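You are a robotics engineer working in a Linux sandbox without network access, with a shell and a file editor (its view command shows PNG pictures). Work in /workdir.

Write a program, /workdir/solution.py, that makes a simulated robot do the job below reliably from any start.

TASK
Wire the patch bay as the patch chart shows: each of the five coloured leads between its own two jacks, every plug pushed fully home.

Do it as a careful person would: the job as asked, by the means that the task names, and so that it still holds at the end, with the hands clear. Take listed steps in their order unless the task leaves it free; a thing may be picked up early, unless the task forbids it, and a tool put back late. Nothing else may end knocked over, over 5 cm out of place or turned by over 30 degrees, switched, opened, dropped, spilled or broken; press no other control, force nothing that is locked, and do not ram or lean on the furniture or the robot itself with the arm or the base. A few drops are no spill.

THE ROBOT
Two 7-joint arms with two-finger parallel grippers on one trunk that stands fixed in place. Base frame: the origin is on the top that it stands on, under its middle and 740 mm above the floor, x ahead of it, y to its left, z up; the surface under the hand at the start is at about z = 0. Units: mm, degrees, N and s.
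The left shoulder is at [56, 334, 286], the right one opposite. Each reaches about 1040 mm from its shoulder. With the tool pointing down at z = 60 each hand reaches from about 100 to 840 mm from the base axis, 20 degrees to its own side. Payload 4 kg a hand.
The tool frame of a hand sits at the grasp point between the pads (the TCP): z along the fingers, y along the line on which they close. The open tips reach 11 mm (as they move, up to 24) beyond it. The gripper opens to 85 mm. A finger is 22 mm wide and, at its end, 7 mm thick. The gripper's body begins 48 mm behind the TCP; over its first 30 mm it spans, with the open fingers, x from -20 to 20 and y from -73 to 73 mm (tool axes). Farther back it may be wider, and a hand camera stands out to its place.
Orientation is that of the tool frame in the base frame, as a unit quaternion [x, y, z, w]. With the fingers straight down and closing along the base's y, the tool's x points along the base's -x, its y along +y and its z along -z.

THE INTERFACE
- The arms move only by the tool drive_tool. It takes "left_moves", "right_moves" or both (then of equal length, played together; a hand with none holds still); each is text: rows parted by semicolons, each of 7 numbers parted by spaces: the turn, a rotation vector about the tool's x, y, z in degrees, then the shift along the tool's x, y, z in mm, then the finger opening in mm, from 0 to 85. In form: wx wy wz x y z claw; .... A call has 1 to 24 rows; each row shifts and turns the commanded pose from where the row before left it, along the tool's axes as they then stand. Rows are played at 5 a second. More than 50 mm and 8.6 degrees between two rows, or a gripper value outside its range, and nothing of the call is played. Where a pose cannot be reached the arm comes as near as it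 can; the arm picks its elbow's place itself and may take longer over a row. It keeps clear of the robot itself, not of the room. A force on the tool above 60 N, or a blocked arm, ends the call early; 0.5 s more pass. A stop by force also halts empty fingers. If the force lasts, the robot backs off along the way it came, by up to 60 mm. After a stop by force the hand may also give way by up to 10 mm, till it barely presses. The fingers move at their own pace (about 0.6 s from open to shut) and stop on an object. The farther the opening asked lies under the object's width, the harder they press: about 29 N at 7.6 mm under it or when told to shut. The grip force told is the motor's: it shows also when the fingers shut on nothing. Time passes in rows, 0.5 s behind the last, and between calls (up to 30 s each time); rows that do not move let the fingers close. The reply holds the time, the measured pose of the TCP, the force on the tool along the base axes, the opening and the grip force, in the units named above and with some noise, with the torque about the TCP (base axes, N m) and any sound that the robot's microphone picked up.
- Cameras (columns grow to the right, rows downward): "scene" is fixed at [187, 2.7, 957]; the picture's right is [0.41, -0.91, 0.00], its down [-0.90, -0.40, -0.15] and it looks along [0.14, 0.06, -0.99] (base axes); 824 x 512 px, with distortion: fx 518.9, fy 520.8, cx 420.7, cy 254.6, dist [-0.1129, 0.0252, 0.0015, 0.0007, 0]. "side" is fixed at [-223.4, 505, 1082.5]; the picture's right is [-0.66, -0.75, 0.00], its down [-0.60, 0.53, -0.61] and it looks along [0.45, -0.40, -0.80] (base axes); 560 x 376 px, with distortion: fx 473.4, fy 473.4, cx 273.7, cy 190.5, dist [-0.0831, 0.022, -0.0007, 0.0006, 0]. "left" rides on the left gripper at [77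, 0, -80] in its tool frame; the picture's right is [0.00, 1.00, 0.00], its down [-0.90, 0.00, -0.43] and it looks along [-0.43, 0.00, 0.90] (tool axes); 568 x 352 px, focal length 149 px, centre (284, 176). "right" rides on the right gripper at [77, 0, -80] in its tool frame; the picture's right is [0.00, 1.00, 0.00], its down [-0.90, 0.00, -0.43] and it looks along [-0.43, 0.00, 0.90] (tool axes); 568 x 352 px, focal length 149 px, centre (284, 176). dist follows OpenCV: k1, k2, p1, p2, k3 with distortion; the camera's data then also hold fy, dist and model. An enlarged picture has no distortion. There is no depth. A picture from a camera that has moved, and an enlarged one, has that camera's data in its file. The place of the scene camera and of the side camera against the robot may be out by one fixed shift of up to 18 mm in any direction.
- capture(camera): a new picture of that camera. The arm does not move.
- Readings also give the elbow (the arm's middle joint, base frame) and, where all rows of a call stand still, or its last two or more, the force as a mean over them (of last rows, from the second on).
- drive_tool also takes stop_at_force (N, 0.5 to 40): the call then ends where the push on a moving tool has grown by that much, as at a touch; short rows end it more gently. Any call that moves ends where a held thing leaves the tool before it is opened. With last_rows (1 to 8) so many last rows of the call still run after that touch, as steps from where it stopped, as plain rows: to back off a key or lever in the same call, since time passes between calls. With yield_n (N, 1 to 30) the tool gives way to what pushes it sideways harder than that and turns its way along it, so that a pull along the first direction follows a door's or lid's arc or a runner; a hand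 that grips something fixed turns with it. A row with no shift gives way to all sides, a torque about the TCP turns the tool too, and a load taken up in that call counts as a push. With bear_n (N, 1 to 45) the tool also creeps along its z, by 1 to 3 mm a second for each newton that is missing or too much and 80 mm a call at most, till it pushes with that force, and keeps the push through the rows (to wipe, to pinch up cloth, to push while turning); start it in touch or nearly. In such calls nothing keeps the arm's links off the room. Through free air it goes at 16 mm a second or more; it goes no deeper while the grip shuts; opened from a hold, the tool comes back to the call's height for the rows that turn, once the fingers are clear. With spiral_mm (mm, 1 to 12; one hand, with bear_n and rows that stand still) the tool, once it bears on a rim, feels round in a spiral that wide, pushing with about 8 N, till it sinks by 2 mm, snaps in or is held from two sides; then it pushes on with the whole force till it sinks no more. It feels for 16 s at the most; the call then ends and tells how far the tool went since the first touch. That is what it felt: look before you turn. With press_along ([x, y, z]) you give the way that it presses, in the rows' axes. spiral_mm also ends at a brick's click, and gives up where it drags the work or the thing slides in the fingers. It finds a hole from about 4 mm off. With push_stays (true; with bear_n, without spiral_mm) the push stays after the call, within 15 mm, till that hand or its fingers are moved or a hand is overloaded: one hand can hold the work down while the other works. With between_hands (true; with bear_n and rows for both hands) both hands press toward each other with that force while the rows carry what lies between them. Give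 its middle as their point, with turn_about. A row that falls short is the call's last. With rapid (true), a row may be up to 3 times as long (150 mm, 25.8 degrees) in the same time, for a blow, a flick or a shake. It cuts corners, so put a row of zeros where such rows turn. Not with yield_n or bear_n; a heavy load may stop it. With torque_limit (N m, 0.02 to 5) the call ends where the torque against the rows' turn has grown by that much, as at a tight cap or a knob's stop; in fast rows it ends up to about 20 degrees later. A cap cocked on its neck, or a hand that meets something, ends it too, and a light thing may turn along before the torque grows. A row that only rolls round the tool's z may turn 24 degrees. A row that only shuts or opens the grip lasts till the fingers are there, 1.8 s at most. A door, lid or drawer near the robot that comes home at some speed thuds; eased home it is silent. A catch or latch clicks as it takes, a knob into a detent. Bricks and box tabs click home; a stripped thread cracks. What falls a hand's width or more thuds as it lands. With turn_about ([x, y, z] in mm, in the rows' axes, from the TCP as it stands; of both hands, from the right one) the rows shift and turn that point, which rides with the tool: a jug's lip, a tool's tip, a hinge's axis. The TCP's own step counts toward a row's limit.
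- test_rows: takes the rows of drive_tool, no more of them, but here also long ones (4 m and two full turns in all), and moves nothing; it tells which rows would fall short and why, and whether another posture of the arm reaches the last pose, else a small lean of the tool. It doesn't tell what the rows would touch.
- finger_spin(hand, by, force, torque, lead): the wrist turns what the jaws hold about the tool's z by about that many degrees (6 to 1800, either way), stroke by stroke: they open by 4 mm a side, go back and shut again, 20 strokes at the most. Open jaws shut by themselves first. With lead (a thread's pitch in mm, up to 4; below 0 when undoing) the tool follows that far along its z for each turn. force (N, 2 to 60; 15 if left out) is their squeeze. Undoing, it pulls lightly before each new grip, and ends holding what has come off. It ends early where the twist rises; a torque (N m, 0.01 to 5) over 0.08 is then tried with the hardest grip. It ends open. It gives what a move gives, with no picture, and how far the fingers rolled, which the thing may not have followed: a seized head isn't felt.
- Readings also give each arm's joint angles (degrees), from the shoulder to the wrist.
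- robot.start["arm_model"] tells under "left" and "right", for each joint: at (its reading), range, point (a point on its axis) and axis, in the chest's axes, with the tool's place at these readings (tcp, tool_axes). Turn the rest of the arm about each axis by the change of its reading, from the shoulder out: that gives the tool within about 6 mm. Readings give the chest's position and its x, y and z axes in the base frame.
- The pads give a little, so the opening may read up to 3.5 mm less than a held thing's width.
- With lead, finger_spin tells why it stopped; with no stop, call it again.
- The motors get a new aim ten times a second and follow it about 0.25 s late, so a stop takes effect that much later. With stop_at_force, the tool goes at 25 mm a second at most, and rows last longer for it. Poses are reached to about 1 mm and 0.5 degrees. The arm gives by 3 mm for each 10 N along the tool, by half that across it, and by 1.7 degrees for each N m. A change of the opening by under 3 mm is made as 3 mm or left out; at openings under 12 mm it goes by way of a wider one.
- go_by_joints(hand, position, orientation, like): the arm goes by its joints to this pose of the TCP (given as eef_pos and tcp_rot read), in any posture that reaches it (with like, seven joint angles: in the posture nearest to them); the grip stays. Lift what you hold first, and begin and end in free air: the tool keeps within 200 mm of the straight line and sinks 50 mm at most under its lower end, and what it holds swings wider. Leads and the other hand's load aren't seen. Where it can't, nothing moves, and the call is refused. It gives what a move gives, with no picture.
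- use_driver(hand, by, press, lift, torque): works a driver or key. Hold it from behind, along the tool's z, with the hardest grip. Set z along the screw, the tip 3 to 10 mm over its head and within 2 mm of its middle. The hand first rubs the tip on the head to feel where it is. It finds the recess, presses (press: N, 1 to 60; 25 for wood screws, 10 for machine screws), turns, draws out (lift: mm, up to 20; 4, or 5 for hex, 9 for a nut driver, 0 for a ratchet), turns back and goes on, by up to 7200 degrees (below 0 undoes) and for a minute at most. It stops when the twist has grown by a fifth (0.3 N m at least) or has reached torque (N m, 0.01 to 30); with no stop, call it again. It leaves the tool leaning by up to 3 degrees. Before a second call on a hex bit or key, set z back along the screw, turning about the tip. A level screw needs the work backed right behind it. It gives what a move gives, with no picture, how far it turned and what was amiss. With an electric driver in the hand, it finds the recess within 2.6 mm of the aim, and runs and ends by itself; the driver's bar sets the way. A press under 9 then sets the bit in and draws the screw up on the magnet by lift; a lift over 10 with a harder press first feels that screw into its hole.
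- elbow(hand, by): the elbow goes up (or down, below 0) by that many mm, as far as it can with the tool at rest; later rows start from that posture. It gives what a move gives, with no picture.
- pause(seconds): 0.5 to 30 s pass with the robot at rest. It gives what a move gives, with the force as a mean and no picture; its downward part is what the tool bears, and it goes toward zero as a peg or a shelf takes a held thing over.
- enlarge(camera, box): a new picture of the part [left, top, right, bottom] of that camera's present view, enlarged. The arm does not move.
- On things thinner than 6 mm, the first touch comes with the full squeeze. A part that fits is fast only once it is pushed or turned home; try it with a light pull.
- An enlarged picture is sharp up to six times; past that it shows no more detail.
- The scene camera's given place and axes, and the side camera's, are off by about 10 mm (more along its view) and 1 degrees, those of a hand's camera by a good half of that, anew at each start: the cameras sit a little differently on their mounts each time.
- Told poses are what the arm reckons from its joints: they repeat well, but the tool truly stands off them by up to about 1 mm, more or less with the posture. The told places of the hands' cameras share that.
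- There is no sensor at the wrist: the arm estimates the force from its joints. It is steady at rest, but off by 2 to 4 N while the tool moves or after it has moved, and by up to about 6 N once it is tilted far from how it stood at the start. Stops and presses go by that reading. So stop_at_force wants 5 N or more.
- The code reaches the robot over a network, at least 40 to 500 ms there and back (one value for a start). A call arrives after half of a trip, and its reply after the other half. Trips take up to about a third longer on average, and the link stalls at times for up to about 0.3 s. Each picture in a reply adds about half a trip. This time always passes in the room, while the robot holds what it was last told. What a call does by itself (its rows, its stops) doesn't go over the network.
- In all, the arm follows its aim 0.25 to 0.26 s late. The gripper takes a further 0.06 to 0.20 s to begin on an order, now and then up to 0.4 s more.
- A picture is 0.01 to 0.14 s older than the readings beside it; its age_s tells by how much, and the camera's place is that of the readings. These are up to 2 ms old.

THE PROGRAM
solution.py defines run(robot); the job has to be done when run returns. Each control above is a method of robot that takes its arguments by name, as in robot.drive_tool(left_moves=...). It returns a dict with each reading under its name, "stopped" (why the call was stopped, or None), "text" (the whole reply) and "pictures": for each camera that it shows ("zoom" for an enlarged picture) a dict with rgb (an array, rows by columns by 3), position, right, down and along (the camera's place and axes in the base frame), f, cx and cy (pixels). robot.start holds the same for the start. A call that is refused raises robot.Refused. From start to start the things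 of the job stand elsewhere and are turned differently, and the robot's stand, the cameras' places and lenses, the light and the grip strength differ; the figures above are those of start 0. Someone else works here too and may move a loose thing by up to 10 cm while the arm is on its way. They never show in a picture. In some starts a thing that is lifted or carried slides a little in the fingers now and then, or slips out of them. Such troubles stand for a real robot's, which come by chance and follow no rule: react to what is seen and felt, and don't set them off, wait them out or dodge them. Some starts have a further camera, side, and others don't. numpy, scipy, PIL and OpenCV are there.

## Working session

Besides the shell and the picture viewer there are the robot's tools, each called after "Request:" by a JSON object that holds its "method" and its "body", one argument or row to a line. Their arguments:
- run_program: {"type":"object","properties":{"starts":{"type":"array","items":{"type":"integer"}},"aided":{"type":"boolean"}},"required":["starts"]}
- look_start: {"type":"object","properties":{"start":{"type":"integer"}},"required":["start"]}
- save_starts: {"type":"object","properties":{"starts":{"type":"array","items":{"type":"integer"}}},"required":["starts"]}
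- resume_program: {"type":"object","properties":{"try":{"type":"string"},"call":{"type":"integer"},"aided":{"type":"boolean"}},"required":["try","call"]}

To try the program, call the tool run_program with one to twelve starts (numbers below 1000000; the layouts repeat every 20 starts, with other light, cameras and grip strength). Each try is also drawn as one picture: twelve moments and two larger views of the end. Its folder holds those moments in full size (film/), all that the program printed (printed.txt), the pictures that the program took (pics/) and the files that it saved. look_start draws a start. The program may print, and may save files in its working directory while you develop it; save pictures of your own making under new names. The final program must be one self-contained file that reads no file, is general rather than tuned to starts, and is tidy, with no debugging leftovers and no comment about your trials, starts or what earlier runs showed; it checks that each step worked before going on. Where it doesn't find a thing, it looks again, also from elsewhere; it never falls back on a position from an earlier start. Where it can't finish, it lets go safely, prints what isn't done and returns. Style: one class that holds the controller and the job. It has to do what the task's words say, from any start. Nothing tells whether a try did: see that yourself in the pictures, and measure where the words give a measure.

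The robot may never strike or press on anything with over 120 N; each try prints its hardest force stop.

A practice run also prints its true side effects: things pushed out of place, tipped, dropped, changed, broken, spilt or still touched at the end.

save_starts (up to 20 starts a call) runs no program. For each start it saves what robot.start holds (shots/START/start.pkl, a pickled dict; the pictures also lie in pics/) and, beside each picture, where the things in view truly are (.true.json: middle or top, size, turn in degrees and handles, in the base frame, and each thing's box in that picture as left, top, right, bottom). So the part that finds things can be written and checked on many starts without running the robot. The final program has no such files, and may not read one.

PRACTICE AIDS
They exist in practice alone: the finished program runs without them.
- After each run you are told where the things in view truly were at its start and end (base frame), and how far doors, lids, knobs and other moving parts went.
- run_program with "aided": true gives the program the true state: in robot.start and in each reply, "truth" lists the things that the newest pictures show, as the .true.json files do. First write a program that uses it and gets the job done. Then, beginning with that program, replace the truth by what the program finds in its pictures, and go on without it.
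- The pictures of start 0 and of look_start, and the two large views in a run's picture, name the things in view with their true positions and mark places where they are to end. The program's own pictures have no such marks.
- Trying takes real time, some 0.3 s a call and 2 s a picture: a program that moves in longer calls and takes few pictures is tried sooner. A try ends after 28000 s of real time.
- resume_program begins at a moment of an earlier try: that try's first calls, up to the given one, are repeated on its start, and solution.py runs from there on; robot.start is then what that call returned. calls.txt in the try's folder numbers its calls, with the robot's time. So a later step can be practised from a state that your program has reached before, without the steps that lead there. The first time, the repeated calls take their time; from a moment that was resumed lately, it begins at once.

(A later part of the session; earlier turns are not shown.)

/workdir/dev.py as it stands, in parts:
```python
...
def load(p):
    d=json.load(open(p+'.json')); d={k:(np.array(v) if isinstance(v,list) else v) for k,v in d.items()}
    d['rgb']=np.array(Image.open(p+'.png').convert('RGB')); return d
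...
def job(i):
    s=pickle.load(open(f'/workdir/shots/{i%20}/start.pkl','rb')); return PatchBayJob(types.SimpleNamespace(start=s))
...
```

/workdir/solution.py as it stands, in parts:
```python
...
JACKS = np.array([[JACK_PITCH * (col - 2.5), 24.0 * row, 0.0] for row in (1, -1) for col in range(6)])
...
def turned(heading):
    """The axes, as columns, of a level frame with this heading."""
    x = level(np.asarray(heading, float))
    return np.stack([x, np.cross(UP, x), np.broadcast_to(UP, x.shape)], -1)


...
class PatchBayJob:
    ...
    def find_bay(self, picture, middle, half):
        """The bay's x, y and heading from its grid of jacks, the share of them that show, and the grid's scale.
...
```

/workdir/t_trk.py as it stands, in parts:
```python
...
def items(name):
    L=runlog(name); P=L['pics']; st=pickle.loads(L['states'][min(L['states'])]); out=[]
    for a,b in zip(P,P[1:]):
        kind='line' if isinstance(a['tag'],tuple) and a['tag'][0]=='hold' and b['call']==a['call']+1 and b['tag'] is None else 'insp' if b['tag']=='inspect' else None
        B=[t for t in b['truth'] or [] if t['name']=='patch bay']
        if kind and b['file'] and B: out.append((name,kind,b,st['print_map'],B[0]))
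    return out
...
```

Request:
{"method": "run_program", "body": {
  "starts": [188,193,197,200,205,212],
  "aided": false
}}

```text
start 188: the program ran to its end; ended at 1209 s after 416 calls; force stops 0; side effects: none; picture: runs/056_start188/film.png
truly, at the start (base frame, mm): red patch lead middle [511.0, 418.0, 3.0]; red plug middle [462.0, 529.0, 7.0], turned -146.0 degrees; red plug middle [428.0, 507.0, 7.0], turned -146.0 degrees; yellow patch lead middle [268.0, 207.0, 3.0]; yellow plug middle [163.0, 269.0, 7.0], turned -111.0 degrees; yellow plug middle [148.0, 232.0, 7.0], turned -112.0 degrees; blue patch lead middle [191.0, 16.0, 3.0]; blue plug middle [138.0, 125.0, 7.0], turned -145.0 degrees; blue plug middle [106.0, 102.0, 7.0], turned -145.0 degrees; green patch lead middle [481.0, 166.0, 3.0]; green plug middle [382.0, 95.0, 7.0], turned -45.0 degrees; green plug middle [410.0, 67.0, 7.0], turned -45.0 degrees; white patch lead middle [418.0, 394.0, 4.0]; white plug middle [322.0, 430.0, 7.0], turned -126.0 degrees; white plug middle [299.0, 398.0, 7.0], turned -126.0 degrees; patch chart middle [527.0, -20.0, 133.0], turned -131.0 degrees
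truly, at the end (base frame, mm): red patch lead middle [410.0, 220.0, 97.0]; red plug middle [470.0, 292.0, 60.0], turned -175.0 degrees; red plug middle [321.0, 226.0, 60.0], turned 51.0 degrees; yellow patch lead middle [402.0, 247.0, 117.0]; yellow plug middle [439.0, 328.0, 60.0], turned -91.0 degrees; yellow plug middle [322.0, 165.0, 60.0], turned 42.0 degrees; blue patch lead middle [351.0, 272.0, 105.0]; blue plug middle [411.0, 241.0, 60.0], turned 0.0 degrees; blue plug middle [409.0, 303.0, 60.0], turned 172.0 degrees; green patch lead middle [324.0, 237.0, 100.0]; green plug middle [382.0, 215.0, 60.0], turned -30.0 degrees; green plug middle [380.0, 277.0, 60.0], turned -174.0 degrees; white patch lead middle [390.0, 193.0, 88.0]; white plug middle [291.0, 201.0, 60.0], turned 134.0 degrees; white plug middle [441.0, 266.0, 60.0], turned -173.0 degrees; patch chart middle [527.0, -20.0, 133.0], turned -131.0 degrees

start 193: the program ran to its end; ended at 1288 s after 411 calls; force stops 0; side effects: none; picture: runs/056_start193/film.png
truly, at the start (base frame, mm): red patch lead middle [520.0, 455.0, 3.0]; red plug middle [450.0, 553.0, 7.0], turned -140.0 degrees; red plug middle [419.0, 527.0, 7.0], turned -140.0 degrees; yellow patch lead middle [237.0, 192.0, 3.0]; yellow plug middle [209.0, 310.0, 7.0], turned -158.0 degrees; yellow plug middle [172.0, 295.0, 7.0], turned -158.0 degrees; blue patch lead middle [204.0, -1.0, 3.0]; blue plug middle [164.0, 114.0, 7.0], turned -151.0 degrees; blue plug middle [129.0, 95.0, 7.0], turned -152.0 degrees; green patch lead middle [514.0, 168.0, 3.0]; green plug middle [408.0, 108.0, 7.0], turned -51.0 degrees; green plug middle [433.0, 77.0, 7.0], turned -51.0 degrees; white patch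 lead middle [573.0, 352.0, 3.0]; white plug middle [487.0, 439.0, 7.0], turned -126.0 degrees; white plug middle [464.0, 406.0, 7.0], turned -126.0 degrees; patch chart middle [628.0, 80.0, 133.0], turned -136.0 degrees
truly, at the end (base frame, mm): red patch lead middle [416.0, 232.0, 97.0]; red plug middle [465.0, 303.0, 60.0], turned -176.0 degrees; red plug middle [322.0, 225.0, 60.0], turned 47.0 degrees; yellow patch lead middle [355.0, 283.0, 116.0]; yellow plug middle [431.0, 337.0, 60.0], turned 126.0 degrees; yellow plug middle [329.0, 164.0, 60.0], turned 159.0 degrees; blue patch lead middle [431.0, 236.0, 95.0]; blue plug middle [411.0, 247.0, 60.0], turned -126.0 degrees; blue plug middle [404.0, 309.0, 60.0], turned 149.0 degrees; green patch lead middle [324.0, 235.0, 89.0]; green plug middle [384.0, 219.0, 60.0], turned 29.0 degrees; green plug middle [376.0, 281.0, 60.0], turned 162.0 degrees; white patch lead middle [391.0, 195.0, 81.0]; white plug middle [438.0, 275.0, 60.0], turned 165.0 degrees; white plug middle [295.0, 197.0, 60.0], turned -33.0 degrees

start 197: the program ran to its end; ended at 1736 s after 572 calls; force stops 0; side effects: none; picture: runs/056_start197/film.png
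truly, at the start (base frame, mm): red patch lead middle [386.0, 382.0, 3.0]; red plug middle [264.0, 387.0, 7.0], turned -83.0 degrees; red plug middle [269.0, 347.0, 7.0], turned -83.0 degrees; yellow patch lead middle [212.0, 72.0, 3.0]; yellow plug middle [100.0, 22.0, 7.0], turned -59.0 degrees; yellow plug middle [124.0, -11.0, 7.0], turned -56.0 degrees; blue patch lead middle [274.0, -134.0, 3.0]; blue plug middle [154.0, -155.0, 7.0], turned -71.0 degrees; blue plug middle [168.0, -192.0, 7.0], turned -71.0 degrees; green patch lead middle [359.0, 103.0, 3.0]; green plug middle [370.0, -18.0, 7.0], turned 15.0 degrees; green plug middle [409.0, -8.0, 7.0], turned 15.0 degrees; white patch lead middle [202.0, 137.0, 4.0]; white plug middle [87.0, 179.0, 7.0], turned -101.0 degrees; white plug middle [79.0, 139.0, 7.0], turned -100.0 degrees; patch bay middle [263.0, 92.0, 30.0], turned -88.0 degrees
truly, at the end (base frame, mm): red patch lead middle [218.0, 121.0, 112.0]; red plug middle [250.0, 32.0, 60.0], turned -12.0 degrees; red plug middle [289.0, 190.0, 60.0], turned 161.0 degrees; yellow patch lead middle [267.0, 82.0, 135.0]; yellow plug middle [241.0, 188.0, 60.0], turned 72.0 degrees; yellow plug middle [301.0, -4.0, 60.0], turned 74.0 degrees; blue patch lead middle [287.0, 146.0, 88.0]; blue plug middle [244.0, 149.0, 60.0], turned -85.0 degrees; blue plug middle [294.0, 112.0, 60.0], turned 104.0 degrees; green patch lead middle [260.0, 116.0, 89.0]; green plug middle [246.0, 110.0, 60.0], turned -171.0 degrees; green plug middle [296.0, 73.0, 60.0], turned 103.0 degrees; white patch lead middle [248.0, 93.0, 127.0]; white plug middle [291.0, 151.0, 60.0], turned -39.0 degrees; white plug middle [253.0, -7.0, 60.0], turned -38.0 degrees

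start 200: the program ran to its end; ended at 1766 s after 570 calls; force stops 0; side effects: none; picture: runs/056_start200/film.png
truly, at the start (base frame, mm): red patch lead middle [388.0, 320.0, 3.0]; red plug middle [269.0, 342.0, 7.0], turned -91.0 degrees; red plug middle [268.0, 302.0, 7.0], turned -91.0 degrees; yellow patch lead middle [241.0, -40.0, 3.0]; yellow plug middle [135.0, -101.0, 7.0], turned -51.0 degrees; yellow plug middle [161.0, -132.0, 7.0], turned -52.0 degrees; blue patch lead middle [389.0, -238.0, 3.0]; blue plug middle [269.0, -214.0, 7.0], turned -92.0 degrees; blue plug middle [268.0, -254.0, 7.0], turned -92.0 degrees; green patch lead middle [419.0, 118.0, 3.0]; green plug middle [399.0, -2.0, 7.0], turned 0.0 degrees; green plug middle [439.0, -2.0, 7.0], turned 0.0 degrees; white patch lead middle [228.0, 190.0, 3.0]; white plug middle [172.0, 159.0, 7.0], turned -108.0 degrees; white plug middle [159.0, 121.0, 7.0], turned -108.0 degrees; patch chart middle [609.0, -27.0, 133.0], turned -89.0 degrees
truly, at the end (base frame, mm): red patch lead middle [258.0, 63.0, 109.0]; red plug middle [280.0, -21.0, 60.0], turned 3.0 degrees; red plug middle [333.0, 133.0, 60.0], turned 164.0 degrees; yellow patch lead middle [311.0, 70.0, 125.0]; yellow plug middle [328.0, -62.0, 60.0], turned 15.0 degrees; yellow plug middle [285.0, 134.0, 60.0], turned 172.0 degrees; blue patch lead middle [257.0, 39.0, 125.0]; blue plug middle [284.0, 96.0, 60.0], turned -147.0 degrees; blue plug middle [331.0, 55.0, 60.0], turned 68.0 degrees; green patch lead middle [323.0, 65.0, 96.0]; green plug middle [282.0, 56.0, 60.0], turned -160.0 degrees; green plug middle [329.0, 16.0, 60.0], turned 22.0 degrees; white patch lead middle [280.0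, 15.0, 107.0]; white plug middle [279.0, -61.0, 60.0], turned 28.0 degrees; white plug middle [332.0, 94.0, 60.0], turned -85.0 degrees

start 205: the program ran to its end; ended at 1282 s after 387 calls; force stops 0; side effects: none; picture: runs/056_start205/film.png
truly, at the start (base frame, mm): red patch lead middle [610.0, 525.0, 9.0]; red plug middle [540.0, 623.0, 7.0], turned -132.0 degrees; red plug middle [513.0, 594.0, 7.0], turned -132.0 degrees; yellow patch lead middle [353.0, 129.0, 3.0]; yellow plug middle [289.0, 233.0, 7.0], turned -139.0 degrees; yellow plug middle [259.0, 206.0, 7.0], turned -139.0 degrees; blue patch lead middle [319.0, 31.0, 3.0]; blue plug middle [261.0, 138.0, 7.0], turned -142.0 degrees; blue plug middle [230.0, 114.0, 7.0], turned -142.0 degrees; green patch lead middle [596.0, 292.0, 3.0]; green plug middle [500.0, 218.0, 7.0], turned -43.0 degrees; green plug middle [529.0, 191.0, 7.0], turned -43.0 degrees; white patch lead middle [694.0, 463.0, 3.0]; white plug middle [587.0, 522.0, 7.0], turned -110.0 degrees; white plug middle [574.0, 485.0, 7.0], turned -110.0 degrees; patch chart middle [643.0, 98.0, 133.0], turned -135.0 degrees
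truly, at the end (base frame, mm): red patch lead middle [456.0, 321.0, 90.0]; red plug middle [498.0, 398.0, 60.0], turned -153.0 degrees; red plug middle [358.0, 315.0, 60.0], turned 38.0 degrees; yellow patch lead middle [418.0, 343.0, 161.0]; yellow plug middle [462.0, 431.0, 60.0], turned -91.0 degrees; yellow plug middle [368.0, 254.0, 60.0], turned 24.0 degrees; blue patch lead middle [399.0, 391.0, 80.0]; blue plug middle [446.0, 341.0, 60.0], turned 9.0 degrees; blue plug middle [437.0, 402.0, 60.0], turned -168.0 degrees; green patch lead middle [407.0, 335.0, 176.0]; green plug middle [420.0, 312.0, 60.0], turned 86.0 degrees; green plug middle [410.0, 373.0, 60.0], turned -151.0 degrees; white patch lead middle [369.0, 351.0, 91.0]; white plug middle [332.0, 286.0, 60.0], turned 85.0 degrees; white plug middle [472.0, 369.0, 60.0], turned -178.0 degrees

start 212: the program ran to its end; ended at 1075 s after 342 calls; force stops 0; side effects: none; picture: runs/056_start212/film.png
truly, at the start (base frame, mm): red patch lead middle [380.0, 349.0, 3.0]; red plug middle [258.0, 346.0, 7.0], turned -79.0 degrees; red plug middle [266.0, 307.0, 7.0], turned -79.0 degrees; yellow patch lead middle [251.0, -124.0, 3.0]; yellow plug middle [138.0, -82.0, 7.0], turned -83.0 degrees; yellow plug middle [143.0, -122.0, 7.0], turned -83.0 degrees; blue patch lead middle [280.0, -283.0, 3.0]; blue plug middle [177.0, -219.0, 7.0], turned -112.0 degrees; blue plug middle [162.0, -256.0, 7.0], turned -112.0 degrees; green patch lead middle [434.0, 95.0, 3.0]; green plug middle [394.0, -20.0, 7.0], turned -10.0 degrees; green plug middle [434.0, -27.0, 7.0], turned -10.0 degrees; white patch lead middle [290.0, 221.0, 3.0]; white plug middle [172.0, 253.0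, 7.0], turned -96.0 degrees; white plug middle [168.0, 213.0, 7.0], turned -96.0 degrees; patch chart middle [598.0, -30.0, 133.0], turned -96.0 degrees
truly, at the end (base frame, mm): red patch lead middle [214.0, 64.0, 117.0]; red plug middle [247.0, -20.0, 60.0], turned 33.0 degrees; red plug middle [290.0, 137.0, 60.0], turned 148.0 degrees; yellow patch lead middle [233.0, 28.0, 113.0]; yellow plug middle [296.0, -58.0, 60.0], turned -74.0 degrees; yellow plug middle [242.0, 136.0, 60.0], turned 150.0 degrees; blue patch lead middle [224.0, 35.0, 105.0]; blue plug middle [292.0, 59.0, 60.0], turned 77.0 degrees; blue plug middle [243.0, 97.0, 60.0], turned -129.0 degrees; green patch lead middle [218.0, 10.0, 101.0]; green plug middle [293.0, 20.0, 60.0], turned 49.0 degrees; green plug middle [244.0, 58.0, 60.0], turned 177.0 degrees; white patch lead middle [218.0, 34.0, 116.0]; white plug middle [248.0, -59.0, 60.0], turned 31.0 degrees; white plug middle [291.0, 98.0, 60.0], turned -164.0 degrees
```

```bash
cd /workdir; cat > chk3.py <<'EOF'
import numpy as np
from scipy.optimize import least_squares
import solution as S
E={176:"270 -29 290 133;243 125 324 -59;250 87 304 56;311 18 257 48;276 -67 297 95",
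181:"456 313 319 224;331 164 420 344;406 253 394 314;369 284 381 223;294 195 431 283",
186:"301 -25 332 136;353 -58 284 131;340 58 288 92;292 53 344 19;305 -63 336 97",
190:"281 -53 319 106;271 103 332 -89;273 64 324 28;276 25 327 -11;284 -92 321 67",
196:"269 -29 291 133;243 125 323 -59;250 87 304 56;310 18 256 48;276 -67 297 95",
203:"222 -18 250 143;202 137 274 -51;259 65 207 98;212 59 264 27;255 104 226 -57",
188:"470 292 321 226;439 328 322 165;411 241 409 303;382 215 380 277;291 201 441 266",
193:"465 303 322 225;431 337 329 164;411 247 404 309;384 219 376 281;438 275 295 197",
197:"250 32 289 190;241 188 301 -4;244 149 294 112;246 110 296 73;291 151 253 -7",
200:"280 -21 333 133;328 -62 285 134;284 96 331 55;282 56 329 16;279 -61 332 94",
205:"498 398 358 315;462 431 368 254;446 341 437 402;420 312 410 373;332 286 472 369",
212:"247 -20 290 137;296 -58 242 136;292 59 243 97;293 20 244 58;248 -59 291 98",
142:"458 326 315 246;423 359 323 185;404 269 396 331;369 303 377 241;288 218 431 298",
143:"250 143 222 -18;202 137 274 -51;259 65 207 98;212 59 264 27;254 104 226 -57",
144:"215 -5 285 142;238 150 257 -51;274 65 232 111;226 72 268 27;209 -44 279 104",
146:"286 -22 330 135;335 -60 283 134;332 57 283 95;284 56 333 18;287 -61 331 96",
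153:"321 227 465 304;431 337 328 165;410 248 404 310;383 220 376 282;438 276 294 199",
155:"431 340 303 238;321 179 392 367;387 276 370 335;348 303 365 243;281 206 409 308",
158:"224 -7 311 131;260 -57 264 144;254 106 291 56;280 18 244 69;214 -44 301 94",
159:"245 -18 295 137;293 -57 247 138;294 60 247 100;293 21 246 60;245 -57 295 99",
170:"339 39 342 -124;399 -146 293 24;305 -13 364 -35;318 -50 375 -72;351 2 354 -161",
173:"321 227 465 304;328 165 431 337;410 248 404 310;383 220 376 282;438 276 294 199",
180:"277 -25 327 131;279 131 325 -64;278 92 326 53;325 14 278 53;326 92 277 -64"}
TRUE={16:(268,38,-88),10:(312,38,-86),13:(383,243,-131),17:(263,92,-88),5:(415,342,-132),2:(373,272,-134)}
from dev import job, load
import glob
W=[[0,10],[5,6],[2,7],[3,8],[1,11]]
for n,t in E.items():
    P=np.array([[float(x) for x in s.split()] for s in t.split(';')]).reshape(5,2,2)
    def res(b):
        J=(S.JACKS@S.turned(b[2]).T)[:,:2]+b[:2]
        return np.concatenate([min(((P[k]-J[w]).ravel(),(P[k][::-1]-J[w]).ravel()),key=lambda r:r@r) for k,w in enumerate(W)])
    b=min((least_squares(res,np.r_[P.mean((0,1)),h]) for h in (-90,-130)),key=lambda r:r.cost)
    s=TRUE.get(n%20); how='true'
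    if s is None:
        s=job(n).find_bay(load(sorted(glob.glob(f'runs/05[356]_start{n}'))[-1]+'/pics/000_scene'),b.x[:2],(130,130))[0]; how='scene camera'
    print(n,'miss %.1f mm'%np.abs(b.fun).max(),'bay moved %.0f mm %.0f deg (%s start)'%(np.linalg.norm(b.x[:2]-s[:2]),b.x[2]-s[2],how),flush=True)
EOF
timeout 120 python chk3.py; cat runs/05[56]_*/printed.txt | wc -c; cmp solution.py runs/056_start212/solution.py && cmp solution.py runs/055_start176/solution.py && echo "solution.py = tested file"
```

```text
176 miss 0.6 mm bay moved 16 mm 8 deg (true start)
181 miss 0.5 mm bay moved 2 mm -1 deg (scene camera start)
186 miss 0.5 mm bay moved 37 mm 4 deg (scene camera start)
190 miss 0.5 mm bay moved 33 mm -0 deg (true start)
196 miss 0.4 mm bay moved 16 mm 8 deg (true start)
203 miss 0.5 mm bay moved 20 mm 0 deg (scene camera start)
188 miss 0.5 mm bay moved 15 mm 1 deg (scene camera start)
193 miss 0.5 mm bay moved 8 mm -3 deg (true start)
197 miss 0.6 mm bay moved 8 mm 1 deg (true start)
200 miss 0.8 mm bay moved 29 mm -1 deg (scene camera start)
205 miss 0.7 mm bay moved 0 mm -0 deg (true start)
212 miss 0.4 mm bay moved 23 mm 1 deg (scene camera start)
142 miss 0.5 mm bay moved 0 mm 0 deg (true start)
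143 miss 0.6 mm bay moved 21 mm 0 deg (scene camera start)
144 miss 0.7 mm bay moved 33 mm -0 deg (scene camera start)
146 miss 0.7 mm bay moved 10 mm 0 deg (scene camera start)
153 miss 0.5 mm bay moved 9 mm -4 deg (true start)
155 miss 0.5 mm bay moved 20 mm 1 deg (scene camera start)
158 miss 0.5 mm bay moved 20 mm 0 deg (scene camera start)
159 miss 0.7 mm bay moved 13 mm -0 deg (scene camera start)
170 miss 0.8 mm bay moved 105 mm 14 deg (true start)
173 miss 0.5 mm bay moved 9 mm -4 deg (true start)
180 miss 0.6 mm bay moved 20 mm -0 deg (scene camera start)
0
solution.py = tested file
```

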